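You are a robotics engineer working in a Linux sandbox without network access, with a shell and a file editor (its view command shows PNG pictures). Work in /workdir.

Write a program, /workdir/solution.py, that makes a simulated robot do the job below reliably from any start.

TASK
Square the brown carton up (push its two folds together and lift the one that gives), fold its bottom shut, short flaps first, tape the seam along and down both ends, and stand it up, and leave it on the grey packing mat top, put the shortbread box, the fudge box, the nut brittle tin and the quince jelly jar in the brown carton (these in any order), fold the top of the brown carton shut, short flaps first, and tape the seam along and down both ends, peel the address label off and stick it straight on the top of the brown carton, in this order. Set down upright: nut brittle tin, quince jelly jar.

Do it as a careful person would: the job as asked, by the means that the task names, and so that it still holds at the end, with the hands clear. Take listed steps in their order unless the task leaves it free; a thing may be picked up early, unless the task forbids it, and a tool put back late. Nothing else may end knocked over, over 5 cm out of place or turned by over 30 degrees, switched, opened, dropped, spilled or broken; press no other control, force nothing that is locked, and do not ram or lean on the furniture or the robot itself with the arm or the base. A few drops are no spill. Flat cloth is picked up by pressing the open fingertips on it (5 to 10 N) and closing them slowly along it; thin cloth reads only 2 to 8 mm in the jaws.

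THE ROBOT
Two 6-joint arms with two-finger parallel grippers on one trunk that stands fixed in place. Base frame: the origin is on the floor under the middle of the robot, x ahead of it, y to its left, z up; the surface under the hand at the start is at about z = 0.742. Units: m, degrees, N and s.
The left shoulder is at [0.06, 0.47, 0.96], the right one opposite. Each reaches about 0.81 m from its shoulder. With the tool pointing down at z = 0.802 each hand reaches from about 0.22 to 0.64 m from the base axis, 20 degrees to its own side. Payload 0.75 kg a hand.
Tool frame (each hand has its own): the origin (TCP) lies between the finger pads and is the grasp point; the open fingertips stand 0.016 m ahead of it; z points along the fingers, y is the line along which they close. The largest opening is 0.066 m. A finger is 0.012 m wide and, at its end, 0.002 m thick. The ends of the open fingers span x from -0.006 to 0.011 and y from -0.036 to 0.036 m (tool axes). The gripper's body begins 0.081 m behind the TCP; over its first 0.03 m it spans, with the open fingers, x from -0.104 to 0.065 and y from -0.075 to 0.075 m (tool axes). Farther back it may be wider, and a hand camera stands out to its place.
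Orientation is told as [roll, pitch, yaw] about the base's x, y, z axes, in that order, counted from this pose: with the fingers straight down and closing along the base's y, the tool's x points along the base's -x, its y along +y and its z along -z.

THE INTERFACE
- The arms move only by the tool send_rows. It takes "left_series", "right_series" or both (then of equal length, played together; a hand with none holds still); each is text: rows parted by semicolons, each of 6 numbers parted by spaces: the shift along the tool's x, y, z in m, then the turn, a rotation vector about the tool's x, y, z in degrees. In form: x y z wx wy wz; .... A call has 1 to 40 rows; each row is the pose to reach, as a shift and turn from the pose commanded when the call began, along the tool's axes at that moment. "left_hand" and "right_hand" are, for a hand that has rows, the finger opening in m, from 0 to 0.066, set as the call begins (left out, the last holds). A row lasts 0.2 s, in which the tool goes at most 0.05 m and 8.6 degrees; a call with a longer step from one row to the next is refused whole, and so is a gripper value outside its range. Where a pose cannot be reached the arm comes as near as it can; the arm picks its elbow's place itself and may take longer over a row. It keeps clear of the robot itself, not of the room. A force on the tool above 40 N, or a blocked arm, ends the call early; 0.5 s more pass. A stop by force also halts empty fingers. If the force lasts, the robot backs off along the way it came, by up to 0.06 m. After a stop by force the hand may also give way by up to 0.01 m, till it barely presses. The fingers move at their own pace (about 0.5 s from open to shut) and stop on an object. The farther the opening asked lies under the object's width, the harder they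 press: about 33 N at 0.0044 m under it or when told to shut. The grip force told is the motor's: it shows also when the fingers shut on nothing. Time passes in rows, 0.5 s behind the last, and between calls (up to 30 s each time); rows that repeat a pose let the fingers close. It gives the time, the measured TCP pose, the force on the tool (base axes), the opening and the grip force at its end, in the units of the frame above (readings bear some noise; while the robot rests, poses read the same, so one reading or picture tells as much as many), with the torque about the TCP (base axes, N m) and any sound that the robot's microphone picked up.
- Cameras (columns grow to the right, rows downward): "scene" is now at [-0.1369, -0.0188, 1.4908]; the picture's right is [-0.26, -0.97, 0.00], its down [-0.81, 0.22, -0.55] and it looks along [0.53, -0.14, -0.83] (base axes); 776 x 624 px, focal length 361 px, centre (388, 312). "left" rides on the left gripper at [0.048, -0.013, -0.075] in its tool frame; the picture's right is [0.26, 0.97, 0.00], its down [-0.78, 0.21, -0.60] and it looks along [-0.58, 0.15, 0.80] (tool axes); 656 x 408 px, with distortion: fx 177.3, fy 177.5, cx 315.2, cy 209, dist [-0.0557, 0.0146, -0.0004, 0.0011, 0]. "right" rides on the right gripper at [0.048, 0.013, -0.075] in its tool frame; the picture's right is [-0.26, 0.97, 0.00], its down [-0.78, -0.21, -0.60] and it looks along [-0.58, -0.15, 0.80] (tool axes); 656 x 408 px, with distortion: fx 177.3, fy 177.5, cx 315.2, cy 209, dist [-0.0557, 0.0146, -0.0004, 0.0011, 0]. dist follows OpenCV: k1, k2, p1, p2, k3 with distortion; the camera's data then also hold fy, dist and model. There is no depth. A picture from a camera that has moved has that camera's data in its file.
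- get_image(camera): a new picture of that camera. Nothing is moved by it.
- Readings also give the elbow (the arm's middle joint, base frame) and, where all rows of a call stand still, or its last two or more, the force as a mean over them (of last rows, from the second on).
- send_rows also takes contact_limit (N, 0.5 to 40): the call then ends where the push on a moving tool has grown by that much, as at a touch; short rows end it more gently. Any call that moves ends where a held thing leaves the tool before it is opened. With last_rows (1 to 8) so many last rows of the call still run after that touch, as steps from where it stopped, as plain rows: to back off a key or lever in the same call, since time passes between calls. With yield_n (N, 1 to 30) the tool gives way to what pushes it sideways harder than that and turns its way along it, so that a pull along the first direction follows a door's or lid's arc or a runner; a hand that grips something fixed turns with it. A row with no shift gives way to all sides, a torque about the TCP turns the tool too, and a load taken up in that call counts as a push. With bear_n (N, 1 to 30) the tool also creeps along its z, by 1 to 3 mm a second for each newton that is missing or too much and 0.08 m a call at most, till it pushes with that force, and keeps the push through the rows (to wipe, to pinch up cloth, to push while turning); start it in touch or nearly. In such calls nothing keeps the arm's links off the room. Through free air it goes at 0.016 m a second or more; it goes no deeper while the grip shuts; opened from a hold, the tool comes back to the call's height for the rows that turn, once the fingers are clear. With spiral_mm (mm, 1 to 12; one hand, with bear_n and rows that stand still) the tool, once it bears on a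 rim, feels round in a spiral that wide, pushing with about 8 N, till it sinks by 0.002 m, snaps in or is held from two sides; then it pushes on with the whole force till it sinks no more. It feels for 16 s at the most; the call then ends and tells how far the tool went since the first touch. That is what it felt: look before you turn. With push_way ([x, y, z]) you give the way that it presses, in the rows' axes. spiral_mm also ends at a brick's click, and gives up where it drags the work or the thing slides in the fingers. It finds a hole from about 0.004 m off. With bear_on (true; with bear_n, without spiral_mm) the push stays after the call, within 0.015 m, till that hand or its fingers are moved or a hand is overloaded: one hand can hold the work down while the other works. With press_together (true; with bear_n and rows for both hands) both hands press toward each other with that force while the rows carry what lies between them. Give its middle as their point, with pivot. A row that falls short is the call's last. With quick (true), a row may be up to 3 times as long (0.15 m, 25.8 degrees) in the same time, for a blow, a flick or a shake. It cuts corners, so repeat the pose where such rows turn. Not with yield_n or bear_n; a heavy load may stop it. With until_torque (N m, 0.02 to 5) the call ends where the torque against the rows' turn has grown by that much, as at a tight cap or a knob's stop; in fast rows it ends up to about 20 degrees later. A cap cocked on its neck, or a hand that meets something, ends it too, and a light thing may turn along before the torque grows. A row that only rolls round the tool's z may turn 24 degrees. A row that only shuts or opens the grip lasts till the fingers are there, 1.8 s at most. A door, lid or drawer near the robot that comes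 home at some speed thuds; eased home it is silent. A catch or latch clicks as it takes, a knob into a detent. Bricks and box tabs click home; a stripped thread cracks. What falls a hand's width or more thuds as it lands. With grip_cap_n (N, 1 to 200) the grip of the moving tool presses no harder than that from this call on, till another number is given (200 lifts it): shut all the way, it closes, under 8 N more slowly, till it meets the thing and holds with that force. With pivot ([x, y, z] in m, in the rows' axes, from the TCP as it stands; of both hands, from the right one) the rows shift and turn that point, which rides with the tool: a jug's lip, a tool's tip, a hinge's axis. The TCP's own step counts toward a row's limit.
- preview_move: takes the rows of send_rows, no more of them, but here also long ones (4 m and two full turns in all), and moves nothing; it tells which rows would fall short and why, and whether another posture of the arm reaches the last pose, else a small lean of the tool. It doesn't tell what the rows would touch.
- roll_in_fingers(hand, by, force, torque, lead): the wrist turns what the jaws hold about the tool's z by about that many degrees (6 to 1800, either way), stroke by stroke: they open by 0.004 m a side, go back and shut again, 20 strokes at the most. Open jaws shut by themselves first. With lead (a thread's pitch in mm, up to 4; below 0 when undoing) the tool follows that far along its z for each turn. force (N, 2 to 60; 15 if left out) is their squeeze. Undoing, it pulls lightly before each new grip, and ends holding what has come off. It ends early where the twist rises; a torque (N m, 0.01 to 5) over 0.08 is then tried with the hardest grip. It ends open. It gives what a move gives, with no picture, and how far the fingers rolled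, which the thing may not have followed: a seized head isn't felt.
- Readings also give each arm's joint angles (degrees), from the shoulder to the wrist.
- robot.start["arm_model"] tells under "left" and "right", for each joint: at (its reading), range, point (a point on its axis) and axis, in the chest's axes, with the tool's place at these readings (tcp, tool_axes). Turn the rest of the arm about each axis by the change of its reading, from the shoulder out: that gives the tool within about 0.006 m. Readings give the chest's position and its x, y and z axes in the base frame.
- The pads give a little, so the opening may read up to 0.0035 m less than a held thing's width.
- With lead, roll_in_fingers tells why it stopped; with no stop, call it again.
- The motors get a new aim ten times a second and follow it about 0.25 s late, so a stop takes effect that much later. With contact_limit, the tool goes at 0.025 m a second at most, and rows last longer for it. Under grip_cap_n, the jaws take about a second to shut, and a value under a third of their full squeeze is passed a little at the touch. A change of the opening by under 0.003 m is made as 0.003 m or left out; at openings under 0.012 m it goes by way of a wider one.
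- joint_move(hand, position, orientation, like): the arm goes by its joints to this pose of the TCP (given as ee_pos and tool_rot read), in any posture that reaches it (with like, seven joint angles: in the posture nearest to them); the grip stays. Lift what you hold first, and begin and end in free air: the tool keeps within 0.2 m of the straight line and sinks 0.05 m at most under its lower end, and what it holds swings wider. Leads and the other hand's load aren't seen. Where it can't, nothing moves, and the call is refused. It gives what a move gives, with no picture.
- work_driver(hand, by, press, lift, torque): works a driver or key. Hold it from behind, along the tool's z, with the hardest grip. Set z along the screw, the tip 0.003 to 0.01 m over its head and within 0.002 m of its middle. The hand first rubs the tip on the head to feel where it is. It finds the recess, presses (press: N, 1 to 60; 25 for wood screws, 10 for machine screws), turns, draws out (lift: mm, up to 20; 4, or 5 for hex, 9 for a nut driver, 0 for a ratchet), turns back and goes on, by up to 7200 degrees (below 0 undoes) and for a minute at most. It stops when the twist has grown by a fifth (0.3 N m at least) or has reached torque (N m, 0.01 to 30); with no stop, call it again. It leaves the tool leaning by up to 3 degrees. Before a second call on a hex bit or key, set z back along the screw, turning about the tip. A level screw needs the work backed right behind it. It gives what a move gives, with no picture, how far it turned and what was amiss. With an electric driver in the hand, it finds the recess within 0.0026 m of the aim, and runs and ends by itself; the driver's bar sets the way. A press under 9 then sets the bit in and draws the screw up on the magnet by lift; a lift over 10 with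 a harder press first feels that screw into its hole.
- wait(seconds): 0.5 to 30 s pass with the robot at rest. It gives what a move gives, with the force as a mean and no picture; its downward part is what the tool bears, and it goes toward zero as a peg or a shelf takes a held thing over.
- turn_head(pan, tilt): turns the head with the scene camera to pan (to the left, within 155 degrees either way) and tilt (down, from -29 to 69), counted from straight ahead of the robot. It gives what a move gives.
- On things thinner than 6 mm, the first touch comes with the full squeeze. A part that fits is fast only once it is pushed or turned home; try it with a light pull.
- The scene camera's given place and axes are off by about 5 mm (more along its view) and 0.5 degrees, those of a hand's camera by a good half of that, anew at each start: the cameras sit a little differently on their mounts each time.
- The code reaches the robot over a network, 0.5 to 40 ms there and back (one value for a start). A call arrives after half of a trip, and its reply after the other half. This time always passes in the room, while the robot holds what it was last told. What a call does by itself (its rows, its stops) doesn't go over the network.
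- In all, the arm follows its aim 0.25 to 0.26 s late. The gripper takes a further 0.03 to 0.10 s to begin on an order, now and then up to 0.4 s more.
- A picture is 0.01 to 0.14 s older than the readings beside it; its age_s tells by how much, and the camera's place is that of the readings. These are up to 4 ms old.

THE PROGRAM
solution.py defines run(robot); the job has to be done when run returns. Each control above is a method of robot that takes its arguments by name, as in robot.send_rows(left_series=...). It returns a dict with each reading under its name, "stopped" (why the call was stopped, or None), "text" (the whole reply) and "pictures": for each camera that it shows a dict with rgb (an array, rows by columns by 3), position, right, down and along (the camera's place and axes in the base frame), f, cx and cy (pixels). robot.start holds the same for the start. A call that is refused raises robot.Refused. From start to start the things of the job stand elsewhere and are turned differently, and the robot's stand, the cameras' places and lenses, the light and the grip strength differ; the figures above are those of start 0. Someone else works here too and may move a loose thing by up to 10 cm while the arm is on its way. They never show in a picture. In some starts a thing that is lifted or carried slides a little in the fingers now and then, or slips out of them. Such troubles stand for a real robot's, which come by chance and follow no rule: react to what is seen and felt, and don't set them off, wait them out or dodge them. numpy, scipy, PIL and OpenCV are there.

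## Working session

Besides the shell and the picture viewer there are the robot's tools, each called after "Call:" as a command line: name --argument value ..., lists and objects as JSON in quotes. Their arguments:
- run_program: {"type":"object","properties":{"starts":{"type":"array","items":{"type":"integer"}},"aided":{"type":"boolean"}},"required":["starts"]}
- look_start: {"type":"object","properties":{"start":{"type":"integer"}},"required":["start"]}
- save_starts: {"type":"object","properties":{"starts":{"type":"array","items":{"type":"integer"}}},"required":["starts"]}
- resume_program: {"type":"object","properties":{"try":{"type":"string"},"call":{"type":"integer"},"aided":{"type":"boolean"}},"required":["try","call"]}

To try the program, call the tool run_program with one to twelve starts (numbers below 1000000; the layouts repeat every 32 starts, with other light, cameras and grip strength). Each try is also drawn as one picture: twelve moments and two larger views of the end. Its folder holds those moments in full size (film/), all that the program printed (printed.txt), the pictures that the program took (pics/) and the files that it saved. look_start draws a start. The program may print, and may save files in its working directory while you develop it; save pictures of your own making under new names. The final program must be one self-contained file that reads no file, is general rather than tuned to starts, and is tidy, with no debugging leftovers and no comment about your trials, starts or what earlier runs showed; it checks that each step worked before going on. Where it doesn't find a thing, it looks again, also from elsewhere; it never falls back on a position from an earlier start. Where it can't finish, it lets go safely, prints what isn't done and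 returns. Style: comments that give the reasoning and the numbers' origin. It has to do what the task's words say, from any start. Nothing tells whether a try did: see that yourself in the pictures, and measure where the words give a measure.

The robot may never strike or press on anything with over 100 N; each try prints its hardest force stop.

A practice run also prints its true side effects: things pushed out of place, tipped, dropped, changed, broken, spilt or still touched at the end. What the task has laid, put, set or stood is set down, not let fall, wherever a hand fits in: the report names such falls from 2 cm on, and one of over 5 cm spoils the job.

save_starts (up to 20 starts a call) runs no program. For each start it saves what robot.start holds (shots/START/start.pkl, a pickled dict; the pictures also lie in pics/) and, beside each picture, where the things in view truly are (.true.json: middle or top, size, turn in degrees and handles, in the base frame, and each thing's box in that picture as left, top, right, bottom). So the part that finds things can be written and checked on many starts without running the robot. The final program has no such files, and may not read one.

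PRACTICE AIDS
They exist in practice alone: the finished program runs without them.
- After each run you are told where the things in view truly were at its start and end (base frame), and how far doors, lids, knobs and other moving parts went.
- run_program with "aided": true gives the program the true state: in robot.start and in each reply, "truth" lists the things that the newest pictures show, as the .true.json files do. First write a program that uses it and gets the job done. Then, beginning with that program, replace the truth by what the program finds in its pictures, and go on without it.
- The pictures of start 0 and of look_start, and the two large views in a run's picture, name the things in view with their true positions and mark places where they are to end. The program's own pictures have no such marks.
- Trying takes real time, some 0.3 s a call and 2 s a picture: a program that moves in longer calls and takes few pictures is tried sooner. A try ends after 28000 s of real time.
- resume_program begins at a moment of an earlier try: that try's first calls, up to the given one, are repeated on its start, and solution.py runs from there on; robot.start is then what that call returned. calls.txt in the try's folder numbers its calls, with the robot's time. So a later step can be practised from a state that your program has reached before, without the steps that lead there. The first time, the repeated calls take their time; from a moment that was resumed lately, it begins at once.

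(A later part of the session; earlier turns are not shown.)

```bash
cd /workdir; sed -n 1,480p dev/steps.py
```

```text
# ---------------------------------------------------------------- looking

def see_carton(b, *others):
    """Find the carton, as it is believed to stand or as one of `others`. If need be search wider, then with the head turned.

    Of a true fit about a quarter of the edges show, of a false one an eighth.
    """
    guesses, fits = [b.carton] + [other for other in others if other is not b.carton], []
    wide = {"reach": 0.17, "turns": range(-90, 91, 7), "skews": range(-60, 61, 15)}
    for pan, search in ((None, {}), (None, wide), (-20, wide)):
        view = look(b, pan=pan)
        fits.append(find_carton(view, b.mat, guesses, **search))
        note('carton', b, view, guesses, *fits[-1])
        if fits[-1][1] > 0.19:
            break
    carton, shown = max(fits, key=lambda fit: fit[1])
    if shown < 0.13:
        raise Stuck("the carton is not to be made out")
    b.carton = carton
    return carton


def see_things(b, *names):
    """Find these things on the table, if need be with the head turned. What stays hidden is taken to be where it was last seen."""
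    missing = list(names)
    for pan in (None, 15, -25):
        view = look(b, pan=pan)
        view.hide(vertices(*b.carton.boards()), 0)
        for name in list(missing):
            taken = [thing for thing in b.things.values() if thing.name not in missing]
            thing, score = find_thing(view, b.mat, blank(name), taken, b.things.get(name))
            note('thing', b, view, thing, score)
            if score > 0.5:
                b.things[name] = thing
                missing.remove(name)
        if not missing:
            return


def whereabouts(b, name):
    if name not in b.things:
        see_things(b, name)
    if name not in b.things:
        raise Stuck("the %s is not to be seen" % name)
    return b.things[name]


def recheck(b, hand, thing, share=1.0):
    """The thing as the hand close to it sees it: someone may have moved it meanwhile.

    From here 0.3 and more of a thing's edges show (0.18 of the gun's), and chance gives less. One that
    keeps falling short although the head sees it there may lie on its side, and is given the benefit of the doubt.
    """
    view = look(b, hand)
    found, shown = refine_thing(Edges(view), thing, 0.009)
    note('recheck', b, view, found, shown)
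    if shown < share * (0.12 if b.mishaps > 1 else 0.15 if isinstance(thing, Gun) else 0.27):
        del b.things[thing.name]
        raise Stuck("the %s is not where it was" % thing.name)
    b.things[thing.name] = found
    return found


# ---------------------------------------------------------------- common moves

def raised(pose, by):
    return pose[0] + by * EZ, pose[1]


def backed(pose, by):
    return pose[0] - by * pose[1][:, 2], pose[1]


def park(b, *hands):
    for hand in hands:
        if np.linalg.norm(b.goal(hand)[0] - PARK[hand][0]) > 0.05:
            b.jump(hand, *PARK[hand], like=solve_joints(hand, *PARK[hand]))


def back_off(b, hand):
    """Back the way the fingers point, then up and toward the hand's own side."""
    pose = b.pose(hand)
    b.take_over([hand])
    for by, step in ((0.01 * EZ, 0.015), (0.1 * EZ + 0.04 * unit(SHOULDER[hand] - pose[0]), 0.035)):
        p, R = backed(pose, 0.04)
        try:
            b.move(hand, (p + by + unit(SHOULDER[hand] - p) * max(0, 1.5 * overreach(hand, p + by, R)), R), step=step)
        except Stuck as trouble:
            print("While backing off: %s." % trouble)


def withdraw(b):
    """After a step that went wrong: set down what is held, let go, back off and park. The label stays in the hand."""
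    b.take_over(HANDS)
    if isinstance(b.holding, Gun) and b.opening("right") > 0.015:
        lay_gun(b)
    carried, b.holding = b.holding, None
    for hand in HANDS[::-1]:
        if np.linalg.norm(b.goal(hand)[0] - PARK[hand][0]) > 0.05:
            if carried and grips(b, hand, carried):
                b.shift(hand, (TABLE + 0.025 - b.goal(hand)[0][2]) * EZ, step=0.01, contact_limit=12)
            if hand == "right" or not b.pinch:
                b.grip(hand, min(0.066, b.opening(hand) + 0.012))
            back_off(b, hand)
    park(b, *HANDS)


def grips(b, hand, thing):
    return abs(b.opening(hand) - thing.size[1] + 0.002) < 0.006 or FAKE


def still_there(b):
    """The arms hide much of the carton, so it is only looked for where it was."""
    view = look(b)
    seen, shown = find_carton(view, b.mat, [b.carton])
    note('carton', b, view, [b.carton], seen, shown)
    return shown > 0.12 and seen.is_near(b.carton, 0.012, 6)


def take_positions(b, plans, expected):
    """Bring the hands to their routes' starts and see that the carton is still there. Gives the routes side by side.

    If this keeps failing although the look with the arms parked finds it there, that look is trusted.
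    """
    for hand, plan in plans.items():
        b.begin(hand, plan)
    if b.mishaps < 3 and not still_there(b):
        raise Stuck("the carton is not where it was")
    b.expected = expected
    return [dict(zip(plans, poses)) for poses in zip(*[plan.route for plan in plans.values()])]


def finish(b):
    """Park, and see whether the carton is as expected or still as before."""
    before, b.carton = b.carton, b.expected
    park(b, *HANDS)
    b.expected = see_carton(b, before)


def turning(start, end, gap=0.0):
    """Poses of the carton from one rest to another, just clear of the mat in between."""
    poses = [end.but(centre=p, R=R) for p, R in between((start.centre, start.R), (end.centre, end.R), 9)]
    return [pose.but(centre=pose.centre + (MAT + gap - pose.lowest()) * EZ) for pose in poses]


# ---------------------------------------------------------------- choosing the carton's place for a step

def supposing(b, carton):
    trial = copy(b)
    trial.carton = carton
    return trial


def gap_to(thing, cartons):
    points = np.vstack([thing.rim() + share * thing.size[2] * EZ for share in (0.1, 0.9)])
    return min(carton(points).min() for carton in cartons)


def places(b, carton, x, y, yaws):
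    """Places on the mat for the carton, the nearest to (x, y) and the first yaw first."""
    grid = [at for at in product(x + np.arange(-0.04, 0.07, 0.02), y + np.arange(-0.15, 0.07, 0.03), yaws)
            if at[0] > b.mat[0] - 0.065 and abs(at[1] - b.mat[1]) < 0.15]
    return [carton.moved(*at) for at in sorted(grid, key=lambda at: np.linalg.norm((at - vec(x, y, yaws[0])) * (1.3, 1, 0.003)))]


def best_place(b, options, *planners):
    """The first of these places that leaves the steps room to spare, else the roomiest. Goods in the way are moved."""
    def room_at(place, things):
        # The carton may stay as close to a thing as it is now.
        for gap, poses in ((0.015, [place]), (0.004, turning(b.carton, place)[1::2])):
            if any(gap_to(thing, poses) < min(gap, gap_to(thing, [b.carton]) - 0.002) for thing in things.values()):
                return -math.inf
        trial = supposing(b, place)
        trial.things = things
        try:
            return min(plan.room for planner in planners for plan in planner(trial).values())
        except NoWay:
            return -math.inf

    def roomiest(things):
        best = (-math.inf, None)
        for place in options:
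            best = max(best, (room_at(place, things), place), key=lambda option: option[0])
            if best[0] > 3:
                break
        note('place', b, planners, options, best)
        return best

    room, place = roomiest(b.things)
    if room < 0:
        fixtures = {name: thing for name, thing in b.things.items() if name not in GOODS}
        most, wanted = roomiest(fixtures)

        def harmless(thing):
            return room_at(wanted, {**fixtures, thing.name: thing}) > min(most, 3) - 1

        for name in GOODS if most > room + 2 else ():
            if name in b.things and not harmless(b.things[name]):
                move_aside(b, b.things[name], harmless)
                room, place = roomiest(b.things)
    if place is None:
        raise NoWay("there is no place from which to go on with the carton")
    return place


# ---------------------------------------------------------------- putting the carton up

def plan_drag(b, target):
    carton = b.carton

    def drag_the_carton(tilt, near, turned):
        spot = carton.centre + carton.R @ vec(0.01, 0.004, near)
        R = aim(heading(spot - SHOULDER["right"]) + turned - wrap(target.yaw - carton.yaw) / 2, tilt)
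        start = put(spot, R, fingertip())
        end = placed((target.centre, target.R), relative((carton.centre, carton.R), start))
        return [raised(start, 0.12), raised(start, 0.012), start, pushing(start, -9 * EZ), pushing(end, -9 * EZ), raised(end, 0.01), raised(end, 0.1)]
    return {"right": b.choose("right", drag_the_carton, product((15, 28, 40), (0, 0.04), (0, 20, -20)))}


def drag_flat(b, target):
    """Slide the flat carton under the open right hand's fingertips: they hold better on it than it does on the mat."""
    route = take_positions(b, plan_drag(b, target), target)
    b.move_both(route[1:2], {"right": 0.066})
    b.settle("right")
    b.move_both(route[2:5], step=0.008, swing=2.5); show(b, 'dragged')
    b.move_both(route[5:])
    finish(b)


def feel_mat(b, hand, point, R, tip):
    """The height at which this fingertip reads when it is on the mat beside `point`."""
    b.move(hand, put((*point[:2], MAT + 0.015), R, tip))
    b.move(hand, put((*point[:2], MAT), R, tip), step=0.005)
    if not b.press(hand, -EZ, 0.03):
        raise Stuck("the %s hand does not find the mat" % hand)
    return b.where(hand, tip)[2]


def ledge_of(carton):
    """A long flap is 4 mm longer than the short one that lies on it, which leaves a ledge."""
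    return carton.corner(0) + carton.R @ vec(0.11, 0, HINGE[0] + FLAP)


def under_fold(carton, angle, turned, lowest, floor=MAT, out=0.0):
    """The right hand's lower finger under the right fold, with the short wall there raised by `angle`.

    Card hardly slides on a steep finger, so the fold keeps its place near the tip until the wall lies against the finger.
    """
    along, near = carton.R[:, 0], carton.R[:, 2]
    swing, tilt = turned + min(angle, 60) / 3, np.interp(angle, (0, 40), (lowest, 75))
    slope = max(angle, math.degrees(math.atan2(cos(tilt), sin(tilt) * sin(swing))))
    overlap = np.interp(angle, (0, 35, 65), (0.013, 0.016, 0.025))
    point = carton.corner(1) + 0.03 * near + along * (SHORT * cos(angle) - overlap * cos(slope) + BOARD * sin(angle) + out)
    point[2] = floor + max(0.0015, SHORT * sin(angle) - overlap * sin(slope) + BOARD * max(0, -cos(angle)))
    R = edgewise(heading(-near) + swing, tilt, 1)
    return put(point, R, lower_tip(R, 0.06))


def opened(carton, skew=90.0):
    """The lying carton with its walls raised."""
    return carton.but(skew=skew, centre=carton.corner(0) + carton.R @ (LONG * EX + SHORT * flat(skew)) / 2)


def plan_lifting(b, carton):
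    def lift_the_fold(lowest, turned):
        start = under_fold(carton, 0, turned, lowest, out=0.03)
        return [raised(start, 0.12), start] + [under_fold(carton, angle, turned, lowest) for angle in range(5, 136, 10)]
    return b.choose("right", lift_the_fold, product((58, 52, 45), (62, 55, 48)), enough=7)


def plan_opening(b):
    carton, near = b.carton, b.carton.R[:, 2]

    def rising_flaps(points):
        return outside((ledge_of(carton) - points) @ -near + 0.002, points[:, 2] - MAT - SHORT - 0.01)

    def pin_the_ledge(turned, tilt):
        R = edgewise(heading(-near) + turned, tilt, -1)
        return [put(ledge_of(carton) + near * out + z * EZ, R, lower_tip(R, 0)) for out, z in ((0.02, 0.1), (0.02, -0.002), (0, -0.002))]

    # Finding the ledge pushes the carton a centimetre away and turns it by 4 degrees.
    pushed = carton.moved(*(carton.centre - 0.012 * near + 0.004 * carton.R[:, 0])[:2], carton.yaw - 4)
    return {"right": plan_lifting(b, pushed),
            "left": b.choose("left", pin_the_ledge, product((0, -10), (45, 48, 42)), [rising_flaps], enough=7)}


def pin_lower_layer(b, plan):
    """The left fingertips come to press on the lower long flap."""
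    R = take_positions(b, {"left": plan}, opened(b.carton))[0]["left"][1]
    carton, tip = b.carton, lower_tip(R, 0)
    b.grip("left", 0.0)
    mat = feel_mat(b, "left", ledge_of(carton) + 0.02 * carton.R[:, 2], R, tip)
    # The fingertip glides in between the two layers' heights, so that the upper layer stops it over the ledge.
    height = 0.0075
    for _ in range(4):
        ledge, near = ledge_of(carton), carton.R[:, 2]
        b.move("left", put((*(ledge + 0.03 * near)[:2], mat + height), R, tip), step=0.01)
        b.glide("left", -0.042 * near)
        b.move("left", pushing(put((*(ledge - 0.015 * near)[:2], mat), R, tip), -14 * EZ, tip), step=0.005)
        level = b.where("left", tip)[2] - mat
        log('mat', mat, 'ledge', level); show(b, 'pin')
        if FAKE or 0.001 < level < 0.006:
            return
        height += 0.002 if level < 0.001 else -0.002
        b.move("left", put((*(ledge - 0.012 * near)[:2], mat + 0.025), R, tip))
        b.shift("left", 0.04 * near)
        carton = see_carton(b)
    raise Stuck("the left fingertip does not come to rest on the ledge")


def open_flat(b):
    """Hold the lower layer down, lift the right fold and push it over toward the left one.

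    The creases spring back by 45 degrees, so the walls go on to their stop at 135.
    """
    pin_lower_layer(b, plan_opening(b)["left"])
    carton = see_carton(b)
    plan = plan_lifting(b, carton)
    p, R = plan.route[1]
    b.begin("right", plan)
    b.grip("right", 0.06)
    floor = feel_mat(b, "right", p + R @ lower_tip(R, 0.06), R, lower_tip(R, 0.06))

    def lift(angles, step, out=0.0):
        b.move("right", *[under_fold(carton, angle, *plan.option[::-1], floor, out) for angle in angles], step=step)

    lift([0], 0.005, 0.03)
    lift([0], 0.005); show(b, 'under %.4f' % floor)
    lift([5, 10], 0.005); show(b, 'th10')
    lift([20], 0.006); show(b, 'th20')
    lift([30, 40], 0.006); show(b, 'th40')
    b.carton = opened(carton, 40)
    rising = see_carton(b, carton).is_near(opened(carton, 40), 0.025, 10)
    if rising:
        carton = b.carton
        lift(range(50, 91, 10), 0.012); show(b, 'th90')
        lift((100, 110, 120), 0.012)
        for angle in range(123, 137, 2):
            lift([angle], 0.012)
            if np.linalg.norm(b.force("right")) > 12:  # short of the stop it takes 6 to 8 N
                break
        show(b, 'th%d' % angle)
        b.wait(10); show(b, 'held')  # the creases creep while they are held
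    lift(range(120, 69, -10) if rising else range(30, -1, -10), 0.02); show(b, 'back')
    b.expected = opened(carton, 90 if rising else 10)
    b.move("left", (None, None), raised(backed(b.goal("left"), 0.04), 0.01))
    b.move("right", backed(b.goal("right"), 0.05))
    b.move_both([{hand: raised(b.goal(hand), 0.12) for hand in HANDS}])
    finish(b)


def flap_grip(carton, i, swing, side, offset, bend=0.0):
    """Jaws on flap i, bent outward by `bend`; the fingers cross its edge `swing` off square."""
    hinge, way, normal = carton.flap(i, carton.flaps[i] - bend)
    edge = carton.wall(i)[1]
    return hinge + way * (FLAP - 0.02) + edge * offset, tool(edge * sin(swing) - way * cos(swing), normal, edge * side)


def plan_carry(b, target, flaps, hands=("right", "left")):
    """One hand pinches one of these flaps and brings the carton to `target`.

    It slides only on a shut end: open flaps would fold under it.
    """
    carton = b.carton
    lift = 0 if carton.upright and carton.flaps[4] > 45 else 0.008
    way = turning(carton, target, lift)

    def carry_the_carton(i, swing, side, bend):
        # A flap springs back from 20 degrees outward, which spares the wrist; the carton's weight bends it by 5.
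        offset = 0.3 * (carton.centre - carton.wall(i)[0]) @ carton.wall(i)[1] * 2
        start, end = (flap_grip(pose, i, swing, side, offset, angle) for pose, angle in ((carton, bend), (target, 0 if lift else bend)))
        astride, free = (flap_grip(pose, i, swing, side, offset)[0] for pose in (carton, target))
        return ([raised(backed((astride, start[1]), 0.06), 0.04), backed((astride, start[1]), 0.05), (astride, start[1]), start]
                + [flap_grip(pose, i, swing, side, offset, max(5, bend - 5 * k) if lift else bend) for k, pose in enumerate(way)]
                + [end, (free, end[1]), backed((free, end[1]), 0.07)])

    options = [(i, swing, side, bend) for swing, bend, side, i in product((0, 15, -15, 25, -25), (0, 20), (1, -1), flaps)
               if carton(outline(*flap_grip(carton, i, swing, side, 0, bend))).min() > 0.008]
    for hand in hands:
        try:
            return {hand: b.choose(hand, carry_the_carton, options, least=-3 if lift else 4)}
        except NoWay:
            if hand == hands[-1]:
                raise


def carry(b, target, plans):
    (hand,) = plans
    route = take_positions(b, plans, target)
    b.move_both(route[1:3], {hand: 0.05}); show(b, 'astride')
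    b.move_both(route[3:4] * 3, {hand: 0.0}, step=0.01); show(b, 'grip')
    if b.opening(hand) < 0.001 and not FAKE:
        raise Stuck("the %s hand missed the flap" % hand)
    b.move_both(route[4:-3], step=0.02, swing=4); show(b, 'over')
    b.move_both(route[-3:-2], step=0.005); show(b, 'down')
    b.move_both(route[-2:-1] * 3, {hand: 0.04}, step=0.01)
    b.move_both(route[-1:])
    finish(b)


def slide(b, target, flaps=range(4)):
    """Bring the standing carton to a place by a pinched flap, in stages where the wrist cannot do it in one."""
    for done in range(5):
        if target is b.carton or done and b.carton.is_near(target, 0.012, 5):
            return
        for stage in turning(b.carton, b.carton.moved(*target.centre[:2], target.yaw))[::-3]:
            try:
                plans = plan_carry(b, stage, flaps)
                break
            except NoWay:
                continue
        else:
            return
        carry(b, stage, plans)


# ---------------------------------------------------------------- folding an end shut

def on_flap(carton, i, angle, R, out=0.0):
    """The fingertips on flap i at this angle, pushing unless they stay `out`; they slide toward the hinge so as not to go deep."""
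    hinge, way, normal = carton.flap(i, angle)
    lever, bend = np.interp(angle, (0, 90, 135), (0.058, 0.055, 0.045)), angle - carton.flaps[i]
    # What a hinge resists with (N m), as felt: stiff at first, most of all a long one that was never bent, then yielding.
    bends, torques = ((0, 25, 100), (0, 0.13, 0.27)) if i % 2 else ((0, 16 if abs(carton.flaps[i]) < 20 else 60), (0, 0.42))
    torque = 0 if out else np.interp(bend, bends, torques)
    return pushing(put(hinge + way * lever + normal * (0.005 + out), R, fingertip()), -normal * torque / lever)


def plan_short_folds(b):
    """Both at once, so that the carton stays put, and as far in as the goods allow: they spring back by 45 per cent.

    With both ends open the carton shears unless the fingertips hold on the flaps, for which they must lie within 12 degrees of level.
    """
    carton, plans = b.carton, {}
    tilts = (72, 55, 55, 42) if b.packed else (82, 82, 82, 52)
    for hand in HANDS:
        i = carton.side_of((1, 3), hand)
        first = carton.flaps[i]

        def fold_a_short_flap(last, turned, roll):
            def at(angle, out=0.0):
                R = aim(heading(-carton.wall(i)[2]) + turned, np.interp(angle, (-55, 0, 42, 80, 120), (*tilts, last)), roll)
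                return on_flap(carton, i, angle, R, out)
            away = backed(at(first, 0.012), 0.04)
            return ([raised(away, 0.06), away, at(first, 0.012)] + [at(angle) for angle in np.linspace(first, 134, 11)]
                    + [at(75, 0.005), raised(backed(at(75), 0.05), 0.03)])
        others = [other_hand(*[pose[:2] for pose in plans["left"].route[-4:]])] if plans else []
        plans[hand] = b.choose(hand, fold_a_short_flap, product((30, 40), (0, 12, -12) if b.packed else (0,), (180, 0)), [carton.folded(135, 1, 3), *others], enough=8)
    return plans


def fold_short_flaps(b):
    route = take_positions(b, plan_short_folds(b), b.carton.folded(75, 1, 3))
    b.move_both(route[1:3], {hand: 0.04 for hand in HANDS}); show(b, 'beside')
    b.move_both(route[3:9], step=0.008); show(b, 'half')
    b.move_both(route[9:-2], step=0.008); show(b, 'over')
    b.wait(3)
    b.move_both(route[-2:], step=0.02)
    finish(b)


def plan_crease(b, i):
    """The right hand's jaws come down astride a short wall; the inner finger takes the half-folded flap along."""
    carton = b.carton
    hinge, along, out = carton.flap(i)[0], *carton.wall(i)[1:]

    def crease_a_flap(lean, side):
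        R = tool(along * side * sin(lean) - EZ * cos(lean), out, along * side)
        point = hinge - 0.008 * out + along * side * (0.015 + 0.001 * lean)
        return [put(point + height * EZ, R, fingertip()) for height in (0.1, 0.05, -0.03)]
    return {"right": b.choose("right", crease_a_flap, product((10, 20, 28), (1, -1)), [carton.folded(150, 1, 3)], enough=8)}


def crease(b, i):
    """Short flaps that stand above level jam the long ones. Squeezed flat against its wall, a flap springs back only to 104 degrees."""
    route = take_positions(b, plan_crease(b, i), b.carton.folded(104, i))
    b.move_both(route[1:2], {"right": 0.06})
    b.settle("right")
```

```bash
cd /workdir; sed -n 480,935p dev/steps.py
```

```text
    b.settle("right")
    b.move_both(route[2:], step=0.008); show(b, 'in')
    for width in (0.036, 0.018, 0.0):
        b.grip("right", width)
    b.wait(2); show(b, 'creased')
    both_boards = 0.005 < b.opening("right") < 0.013 or FAKE
    b.grip("right", 0.02)
    b.grip("right", 0.05)
    b.move_both(route[:1], step=0.02)
    finish(b)
    if not both_boards:
        raise Stuck("the jaws missed the short flap")


def plan_long_fold(b, hand, also=()):
    carton = b.carton
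    i = carton.side_of((0, 2), hand)
    first = carton.flaps[i]

    def fold_a_long_flap(turned, tilt, roll):
        def at(angle, out=0.0):
            R = aim(heading(-carton.wall(i)[2]) + turned, np.interp(angle, (-55, 0), (tilt + 17, tilt)), roll)
            return on_flap(carton, i, angle, R, out)
        away = backed(at(first, 0.012), 0.04)
        return ([raised(away, 0.06), away, at(first, 0.012)] + [at(angle) for angle in np.linspace(first, 90, 9)]
                + [at(60, 0.005), raised(backed(at(60), 0.05), 0.03)])
    return b.choose(hand, fold_a_long_flap, product((0, 20, -20, 40, -40), (55, 45), (180, 0)), [carton.folded(90, 0, 1, 2, 3), *also], enough=15)


def plan_hold(b, also=()):
    """The left hand presses both long flaps down near the robot's end, a finger either side of the seam.

    Later it makes way for the tape gun and presses on the lid's left edge instead.
    """
    top, seam = b.carton.lid()

    def hold_both_flaps(turned, tilt, roll):
        astride, beside = aim(heading(seam) + 180 - turned, tilt, roll), aim(heading(seam) + 120, 55, roll)
        stops = ((astride, 0.06, 0, 0.09, 0), (astride, 0.06, 0, 0.05, 0), (astride, 0.06, 0, 0.02, 6), (astride, 0.06, 0, 0, 17),
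                 (astride, 0.06, 0, 0.03, 0), (astride, 0.06, 0.09, 0.06, 0),
                 (beside, 0, 0.09, 0.05, 0), (beside, 0, 0.055, 0.02, 0), (beside, 0, 0.055, 0, 0), (beside, 0, 0.055, 0, 18))
        return [pushing(put(top + s * seam + left * np.cross(seam, EZ) + z * EZ, R, fingertip()), -force * EZ) for R, s, left, z, force in stops]
    return b.choose("left", hold_both_flaps, product((35, 45, 55), (50, 42, 35), (180, 0)), [b.carton.folded(90, 0, 1, 2, 3), *also], enough=8)


def hold_shut(b, plan):
    """Gives the rest of the hand's route."""
    b.begin("left", plan)
    b.move("left", plan.route[1], jaws=0.066)
    b.settle("left")
    b.move("left", *plan.route[2:4], step=0.008); show(b, 'holding')
    return plan.route[4:]


def plan_long_folds(b):
    left = plan_long_fold(b, "left")
    return {"left": left, "right": plan_long_fold(b, "right", [other_hand(left.route[11][:2])])}


def fold_long_flaps(b):
    """Both at once and face to face, so that the empty carton stays put. They spring back to about 50 degrees.

    A flap that fell behind would only push the carton away, so the left arm, which is soft this way, is made to keep pace.
    """
    route = take_positions(b, plan_long_folds(b), b.carton.folded(50, 0, 2))
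    b.move_both(route[1:3], {hand: 0.0 for hand in HANDS})
    b.settle(*HANDS)
    for poses in route[3:9]:
        b.move_both([poses], step=0.008)
        b.settle("left", within=0.008)
    show(b, 'half')
    b.move_both(route[9:-2], step=0.008); show(b, 'shut')
    b.wait(5)
    b.move_both(route[-2:], step=0.02)
    finish(b)


def plan_closing(b):
    """The goods leave no room to crease the top's short flaps, so the open right hand is wedged in
    between them, holding both down with its fingers' flanks until the left long flap has caught them.
    """
    carton, plans = b.carton, plan_long_folds(b)
    inward = -carton.wall(carton.side_of((0, 2), "right"))[2]

    def hold_both_short_flaps(tilt, roll):
        low = put(carton.centre - 0.03 * inward + (HINGE[1] - 0.024) * EZ, aim(heading(inward), tilt, roll), fingertip())
        return [raised(low, 0.14), raised(low, 0.06), low]

    plans["hold"] = plan_hold(b, [other_hand(plans["right"].route[-3][:2])])
    if carton.flaps[[0, 2]].max() < 25:
        left_hand = other_hand(*[pose[:2] for pose in plans["left"].route[6:10]])
        plans["wedge"] = b.choose("right", hold_both_short_flaps, product((18, 14, 22), (0, 180)), [carton, left_hand])
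    return plans


def close_top(b):
    """One long flap after the other. Ends with the left hand holding them shut, and gives the rest of its route."""
    plans = plan_closing(b)
    left, right, wedge = plans["left"].route, plans["right"].route, plans.get("wedge")
    take_positions(b, {"left": plans["left"], "right": wedge or plans["right"]}, b.carton.folded(45, 0, 2).folded(85, 1, 3))
    b.move("left", *left[1:3], jaws=0.0)
    if wedge:
        b.move("right", wedge.route[1], jaws=0.066)
        b.settle("right")
        b.move("right", wedge.route[2], step=0.006); show(b, 'wedge')
    b.move("left", *left[3:10], step=0.008); show(b, 'left')
    if b.lag("left") @ np.cross(b.carton.lid()[1], EZ) > 0.025:
        b.move("left", *left[9:1:-1], step=0.015)
        raise Stuck("a long flap jams")
    if wedge:
        b.move("right", wedge.route[0], jaws=0.04)
    b.move("left", *left[10:12], step=0.008); show(b, 'left')
    b.begin("right", plans["right"])
    b.move("right", *right[1:3], jaws=0.0)
    b.move("right", *right[3:12], step=0.008); show(b, 'right')
    b.wait(3)
    b.move("left", *left[-2:], step=0.02)
    b.carton = b.carton.folded(90, 0, 1, 2, 3)
    rest = hold_shut(b, plans["hold"])
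    b.move("right", *right[-2:], step=0.02)
    park(b, "right")
    return rest


# ---------------------------------------------------------------- taping

GUN_HOLD = (GUN_GRIP, aim(0, -17, 180))  # the tool in the gun's frame


def handle_grip(gun, roll):
    return placed(gun.frame(), (GUN_GRIP, aim(0, 0, roll)))


def grip_handle(b, roll):
    above = raised(handle_grip(whereabouts(b, "tape gun"), roll), 0.11)
    b.jump("right", *above, like=solve_joints("right", *above))
    b.move("right", raised(above, -0.03), jaws=0.066)
    gun = recheck(b, "right", b.things["tape gun"])
    b.move("right", raised(handle_grip(gun, roll), 0.04), jaws=0.045)
    b.settle("right")
    recheck(b, "right", gun, 0.5)
    b.move("right", handle_grip(gun, roll), step=0.015)
    b.settle("right")
    b.grip("right", 0.0); show(b, 'grip')
    if not 0.017 < b.opening("right") < 0.028 and not FAKE:
        raise Stuck("the right hand missed the tape gun's handle")
    return gun


def let_go_of_gun(b, gun):
    b.holding = None
    b.grip("right", 0.045)
    b.shift("right", 0.1 * EZ)
    b.things["tape gun"] = gun


def shift_gun(b, to):
    """Slide and turn the gun on the table."""
    gun = grip_handle(b, 0)
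    b.move("right", *[handle_grip(gun.at(*at), 0) for at in np.linspace((*gun.foot[:2], gun.yaw), (*to.foot[:2], gun.yaw + wrap(to.yaw - gun.yaw)), 5)], step=0.01)
    let_go_of_gun(b, to)


def ready_gun(b):
    """The roll has to lie on the camera's side of the hand; the wrist reaches that only with the gun near and turned to the left."""
    gun = whereabouts(b, "tape gun")
    handy = heading(handle_grip(gun, 0)[0] - SHOULDER["right"]) + 24
    if wrap(handy - gun.yaw) > 3 or gun.foot[0] > 0.55:
        shift_gun(b, gun.at(min(gun.foot[0], 0.54), gun.foot[1], max(handy, wrap(gun.yaw))))
        park(b, "right")


def gun_swing(gun):
    """The hand's way up from the table: the heavy roll stays behind and comes to hang under the fingers."""
    p, R = handle_grip(gun, 180)
    return [(p + 0.2 * sin(a) * EZ + 0.1 * (1 - cos(a)) * flat(gun.yaw), R) for a in range(0, 91, 15)]


# With the fingers pointing up, the gun swings back until its roll rests on a finger, which is a hold that repeats.
GUN_POSTURES = np.array([(-25, 10, 70, 0, 90, 80), (-25, 10, 85, 0, 40, 0), (-25, 10, 90, 0, -15, 0), (-25, 10, 90, 0, -85, 0), (-10, 10, 90, 0, -35, 0)], float)


def take_gun(b):
    gun = b.holding = grip_handle(b, 180)
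    del b.things["tape gun"]
    b.move("right", *gun_swing(gun), step=0.02)
    b.shift("right", 0.08 * EZ)
    for q in GUN_POSTURES:
        b.by_joints("right", q)


def lay_gun(b):
    """Back to where it lay, unless it is as good as down already."""
    gun = b.holding
    if b.pose("right")[0][2] > gun.top[2]:
        for q in GUN_POSTURES[2::-1]:
            b.by_joints("right", q)
        route = gun_swing(gun)[-2::-1]
        b.jump("right", *raised(route[0], 0.06), like=solve_joints("right", *route[-1]))
        b.move("right", *route, step=0.015); show(b, 'gun down')
    let_go_of_gun(b, gun)
    park(b, "right")


def tape_stations(last_rake):
    """The roller's way up the far wall, along the seam toward the robot and down the near wall, in six parts.

    Each station is (along the seam, above the lid, rake, push along the seam, push upward). The tape
    takes from about 6 N on. The rakes keep the roll, the blade and the hand off the carton. Past
    0.95 N m the handle rocks in the jaws, so on the near wall the gun has to push nearly end on.
    """
    edge, r = LONG / 2 + BOARD, ROLLER_RADIUS
    wall = edge + r
    return ([(-wall - 0.04, 0.05, 105, 0, 0), (-wall - 0.012, -0.05, 118, 0, 0)],
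            [(-wall, -0.05, 118, 4, 1)] + [(-wall, z, 118, 8, 2) for z in (-0.05, -0.035, -0.02, -0.005)]
            + [(-wall - 0.004, 0.004, 116, 0, 0), (-edge - 0.006, r + 0.006, 105, 0, 0), (-edge + 0.008, r + 0.006, 62, 0, 0)],
            [(-edge + 0.008, r, 62, 0.5, -6)] + [(s, r, 62, 1, -10) for s in np.linspace(-edge + 0.008, -0.03, 4)],
            [(s, r, np.interp(s, (-0.03, 0.1), (62, 40)), 1, -10) for s in (0, 0.03, 0.06, 0.085, edge - 0.006)],
            [(edge, r + 0.004, 30, 0, 0), (wall + 0.008, r + 0.004, last_rake, 0, 0), (wall + 0.006, -0.004, last_rake, 0, 0), (wall, -0.004, last_rake, -4, 0)]
            + [(wall, z, last_rake + more, -9, -1) for z, more in ((-0.004, 0), (-0.014, 0), (-0.026, 3), (-0.038, 7))],
            [(wall + 0.012, -0.036, last_rake + 12, 0, 0), (edge + 0.05, 0, 45, 0, 0), (edge + 0.06, 0.07, 45, 0, 0)])


def gun_at(carton, hold, s, z, rake, along, up):
    """The hand's pose for a station; `rake` is how far the handle is raised from the way of travel."""
    top, seam = carton.lid()
    force = along * seam + up * EZ
    x, y = -seam * cos(rake) - EZ * sin(rake), EZ * cos(rake) - seam * sin(rake)
    p, R = put(top + s * seam + z * EZ, np.column_stack([x, y, np.cross(x, y)]), ROLLER)
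    across = R @ unit(np.cross(ROLLER - GUN_GRIP, EZ))
    give = np.interp(force @ across, (-7, -4, 4, 7), (-0.014, -0.004, 0.004, 0.014))  # the handle rocks between the narrow fingers
    return pushing(placed((p + give * across + 0.0003 * force, R), hold), force, roller_in(hold))


def roller_in(hold):
    return relative(hold, (ROLLER, np.eye(3)))[0]


def see_hold(b, hold):
    """The gun's hold as it would be with nothing pushing on it. A gun matches by about 0.37, chance by 0.18 at most."""
    if not 0.017 < b.opening("right") < 0.03:
        raise Stuck("the tape gun is not in the hand as it should be")
    view = look(b, "right")
    view.pose, view.free[:] = relative(b.pose("right"), view.pose), 1
    (p, R), match = find_hold(view, hold)
    note('hold', b, view, (p, R), match)
    return (p, R @ rz(heading(R[0]))) if match > 0.22 else hold


def plan_taping(b):
    """Holding the gun out, the shoulder stalls at a load of 1.59; the gun weighs 0.58 of the gripper."""
    def tape_the_seam(last_rake):
        return [gun_at(b.carton, GUN_HOLD, *station) for part in tape_stations(last_rake) for station in part]

    def load(pose):
        q = solve_joints("right", *pose)
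        return shoulder_load("right", q) + 0.58 * (placed(pose, relative(GUN_HOLD, (np.zeros(3), DOWN)))[0] - SHOULDER["right"]) @ flat(q[0])

    plan = b.choose("right", tape_the_seam, product((12, 16, 20, 25)), [b.carton], enough=-3 * (start_no() % 2), least=-10)
    return {"right": plan._replace(room=min(plan.room + 7 - plan.option[0] / 5, 150 * (1.52 - max(load(pose[:2]) for pose in plan.route[:8]))))}


def tape_seam(b, helping):
    """One strip over the shut end. The left hand holds it, and goes on along `helping` once half the strip is stuck."""
    carton, plan = b.carton, plan_taping(b)["right"]
    (top, seam), parts = carton.lid(), tape_stations(*plan.option)
    across = np.cross(EZ, seam)
    hold, last, aside = GUN_HOLD, None, 0.0

    def roll(stations, in_the_air=False):
        # The gun shifts in the fingers with every push, so the hand's camera keeps track of it; the soft arm drifts off the seam.
        nonlocal hold, last, aside
        for last in stations:
            b.move("right", gun_at(carton.but(centre=carton.centre + aside * across), hold, *last), step=0.006 if any(last[3:]) else 0.012, swing=4)
            if in_the_air:
                b.settle("right", within=0.002)  # the arm sags by a centimetre and more under the gun
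            hold = see_hold(b, hold); note('station', b, carton, hold, last)
            aside = np.clip(aside - 0.5 * (b.where("right", roller_in(hold)) - top) @ across, -0.01, 0.01)
            if np.linalg.norm(b.lag("right")) > 0.04 and not FAKE:
                raise Stuck("the tape gun has caught on the carton")

    def tear_off():
        b.shift("right", 0.12 * across)

    take_gun(b)
    try:
        hold = see_hold(b, hold)
        b.jump("right", *gun_at(carton, hold, *parts[0][0])[:2], like=plan.posture)
        roll(parts[0], in_the_air=True)
        roll(parts[1] + parts[2])
        b.move("left", helping[0], step=0.01)
        b.move("left", helping[1])
        roll(parts[3])
        # The light carton would slide from the push on its near wall.
        b.move("left", *helping[2:4], jaws=0.0)
        b.move("left", *helping[4:], step=0.005); show(b, 'pressed')
        roll(parts[4])
    except Stuck as trouble:
        log('TAPE', trouble)
        if last and b.opening("right") > 0.015:
            b.move("right", gun_at(carton, GUN_HOLD, 1.2 * last[0], 0.09, np.clip(last[2], 45, 105), 0, 0), step=0.02)
            tear_off()
        raise
    b.move("right", *[gun_at(carton, hold, *station) for station in parts[5]])
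    tear_off(); show(b, 'torn')
    b.move("left", helping[3], helping[2])
    lay_gun(b)
    park(b, "left")


def tape_spots(carton):
    """Points (with their normals) that the strip has to cover: down the far and the near wall, then along the lid."""
    top, seam = carton.lid()
    return ([(top + way * (LONG / 2 + BOARD) - depth * EZ, way) for way in (-seam, seam) for depth in (0.012, 0.029)]
            + [(top + s * seam, EZ) for s in np.linspace(-0.095, 0.095, 11)])


def peer_at(b, point, normal):
    """A hand's view of a spot on the seam, between or beyond its open fingers; None if neither gets there."""
    seam, sprung = b.carton.lid()[1], b.carton.folded(45, 0, 2)
    width = point + np.outer((-0.04, 0, 0.04), np.cross(seam, EZ))

    def look_at_the_tape(side, rise, far, turned, tilt, roll):
        camera = point + far * (flat(heading(normal if normal[2] < 0.5 else -seam) + side) * cos(rise) + EZ * sin(rise))
        return [put(camera, aim(heading(point - SHOULDER[hand]) + turned, tilt, roll), CAMERA_AT[hand])]

    def sees(option):
        p, R = look_at_the_tape(*option)[0]
        rays = (width - p) @ R - CAMERA_AT[hand]
        at_fingers = CAMERA_AT[hand] + rays * 0.065 / np.maximum(-rays[:, :1], 0.001)
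        return unit(rays[1]) @ CAMERA_ALONG[hand] > cos(35) and ((np.abs(at_fingers[:, 1]) < 0.028) | (at_fingers[:, 2] > 0.05)).all()

    for hand in HANDS[::-1]:
        options = filter(sees, product((0, 25, -25, 50, -50), (45, 55), (0.19, 0.23), (0, 45, -45, 90, -90), (10, 30, 50), range(-165, 180, 15)))
        try:
            plan = choose(hand, look_at_the_tape, options, [sprung, *b.around()], 8, 3, [sprung, *b.around()])
        except NoWay:
            continue
        b.begin(hand, plan)
        b.grip(hand, 0.066)
        view = look(b, hand)
        park(b, hand)
        return view
    return None


def bare_spots(b):
    """Where the strip is missing. The head does not see the far wall, so a hand looks at what is left in doubt."""
    view = look(b)
    b.carton = find_carton(view, b.mat, [b.carton])[0]
    bare = without_tape(view, b.carton, tape_spots(b.carton)); note('tape', b, view, 'scene', b.carton, bare)
    for _ in range(2):
        if bare and (view := peer_at(b, *bare[0])):
            bare = without_tape(view, b.carton, bare); note('tape', b, view, 'hand', b.carton, bare)
    return bare


# ---------------------------------------------------------------- turning the carton over

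def plan_steering(b, target):
    """The squared carton slides to `target` caged at two opposite corners between the open fingers."""
    carton, plans = b.carton, {}
    way = [(pose.centre, pose.R) for pose in (carton, target)]
    first = max(range(4), key=lambda i: unit(carton.corner(i) - carton.centre) @ flat(105))
    for hand, i in (("left", first), ("right", first + 2)):
        inward, diagonal = carton.yaw + 45 + 90 * i, unit(carton.centre - carton.corner(i))

        def steer_the_carton(tilt, turned):
            R = aim(inward + turned, tilt)
            beside, on = (relative(way[0], put(carton.corner(i) + depth * flat(inward) + 0.01 * EZ, R, fingertip())) for depth in (-0.015, 0.02))
            return ([raised(placed(way[0], beside), 0.14), placed(way[0], beside), placed(way[0], on)]
                    + [pushing(placed(frame, on), 4 * frame[1] @ carton.R.T @ diagonal) for frame in way]
                    + [placed(way[1], beside), raised(placed(way[1], beside), 0.14)])
        plans[hand] = b.choose(hand, steer_the_carton, product((50, 60, 40, 70), (0, 10, -10)), [carton, target])
    return plans


def steer(b, target):
    if b.carton.is_near(target, 0.008, 3):
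        return
    route = take_positions(b, plan_steering(b, target), target)
    b.move_both(route[1:2], {hand: 0.05 for hand in HANDS})
    b.move_both(route[2:-2], step=0.007, swing=2); show(b, 'steered')
    b.move_both(route[-2:-1], step=0.01)
    b.move_both(route[-1:])
    finish(b)


def tumbled(carton):
    """The carton a quarter turn on, its shut end away from the robot."""
    across = carton.wall(carton.side_of((0, 2), "left"))[2]
    return carton.but(R=turn(90 * across) @ carton.R).grounded()


def plan_tumble(b):
    """Both hands' fingertips clamp the long walls and roll the carton over."""
    carton, end, plans = b.carton, tumbled(b.carton), {}
    across = carton.wall(carton.side_of((0, 2), "left"))[2]
    near = np.cross(EZ, across)
    way = [(pose.centre, pose.R) for pose in (carton, *turning(carton, end, 0.012), end)]
    for hand, out in (("left", across), ("right", -across)):
        # Fingertips hold on a wall only while they lie about level, so they lean 12 degrees at most.
        def roll_the_carton(lean, phase, roll):
            side = EZ * cos(phase) + near * sin(phase)
            R = tool(-out * cos(lean) - side * sin(lean), np.cross(out, side), out) @ rz(roll)
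            middle = carton.centre + 0.005 * EZ + 0.02 * near + out * (SHORT / 2 + BOARD)
            beside, on = (relative(way[0], put(middle + out * gap, R, fingertip())) for gap in (0.02, 0.001))
            return ([raised(placed(way[0], beside), 0.13), placed(way[0], beside), placed(way[0], on)]
                    + [pushing(placed(frame, on), -8 * frame[1] @ carton.R.T @ out) for frame in way]
                    + [placed(way[-1], beside), raised(placed(way[-1], beside), 0.13)])
        plans[hand] = b.choose(hand, roll_the_carton, product((12, 4), (45, 65, 25, 90), (0, 180)))
    return plans


def tumble(b):
    route = take_positions(b, plan_tumble(b), tumbled(b.carton))
    b.move_both(route[1:2], {hand: 0.04 for hand in HANDS})
    b.settle(*HANDS)
    b.move_both(route[2:4], step=0.006); show(b, 'clamped')
    b.move_both(route[4:-3], step=0.012, swing=4); show(b, 'over')
    b.move_both(route[-3:-2], step=0.004); show(b, 'down')
    b.move_both(route[-2:-1], step=0.008)
    b.move_both(route[-1:])
    finish(b)


def plan_spreading(b, flaps):
    """Two facing flaps are bent outward at once, so that the light carton does not tip. From 98 degrees they return to 54."""
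    carton, plans = b.carton, {}
    for hand in HANDS:
        i = carton.side_of(flaps, hand)
        first = carton.flaps[i]

        def spread_a_flap(tilt, turned, roll):
            R = aim(heading(carton.flap(i)[0] - SHOULDER[hand]) + turned, tilt, roll)

            def at(angle, gap=0.0):
                hinge, way, normal = carton.flap(i, angle)
                lever = np.interp(-angle, (0, 45, 90), (0.064, 0.05, 0.044))
                torque = 0 if gap else (0.007, 0.005)[i % 2] * (first - angle)  # N m a degree, as felt
                return pushing(put(hinge + way * lever - normal * (0.005 + gap), R, fingertip()), normal * torque / lever)
            return ([raised(at(first, 0.02), 0.06), at(first, 0.02)] + [at(angle) for angle in np.linspace(first, -98, 7)]
                    + [at(angle, 0.005) for angle in (-70, -45)] + [raised(at(-45, 0.005), 0.1)])
        others = [other_hand(*[pose[:2] for pose in plans["left"].route[1:3]])] if plans else []
        plans[hand] = b.choose(hand, spread_a_flap, product((15, 25, 35), (0, 40, -40), (0, 180, 90, -90)), [carton.folded(-98, *flaps), *others])
    return plans


def spread(b, flaps):
    route = take_positions(b, plan_spreading(b, flaps), b.carton.folded(-54, *flaps))
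    b.move_both(route[1:2], {hand: 0.0 for hand in HANDS})
    b.settle(*HANDS)
    b.move_both(route[2:-3], step=0.008); show(b, 'out')
    b.wait(1)
    b.move_both(route[-3:], step=0.015)
    finish(b)
```

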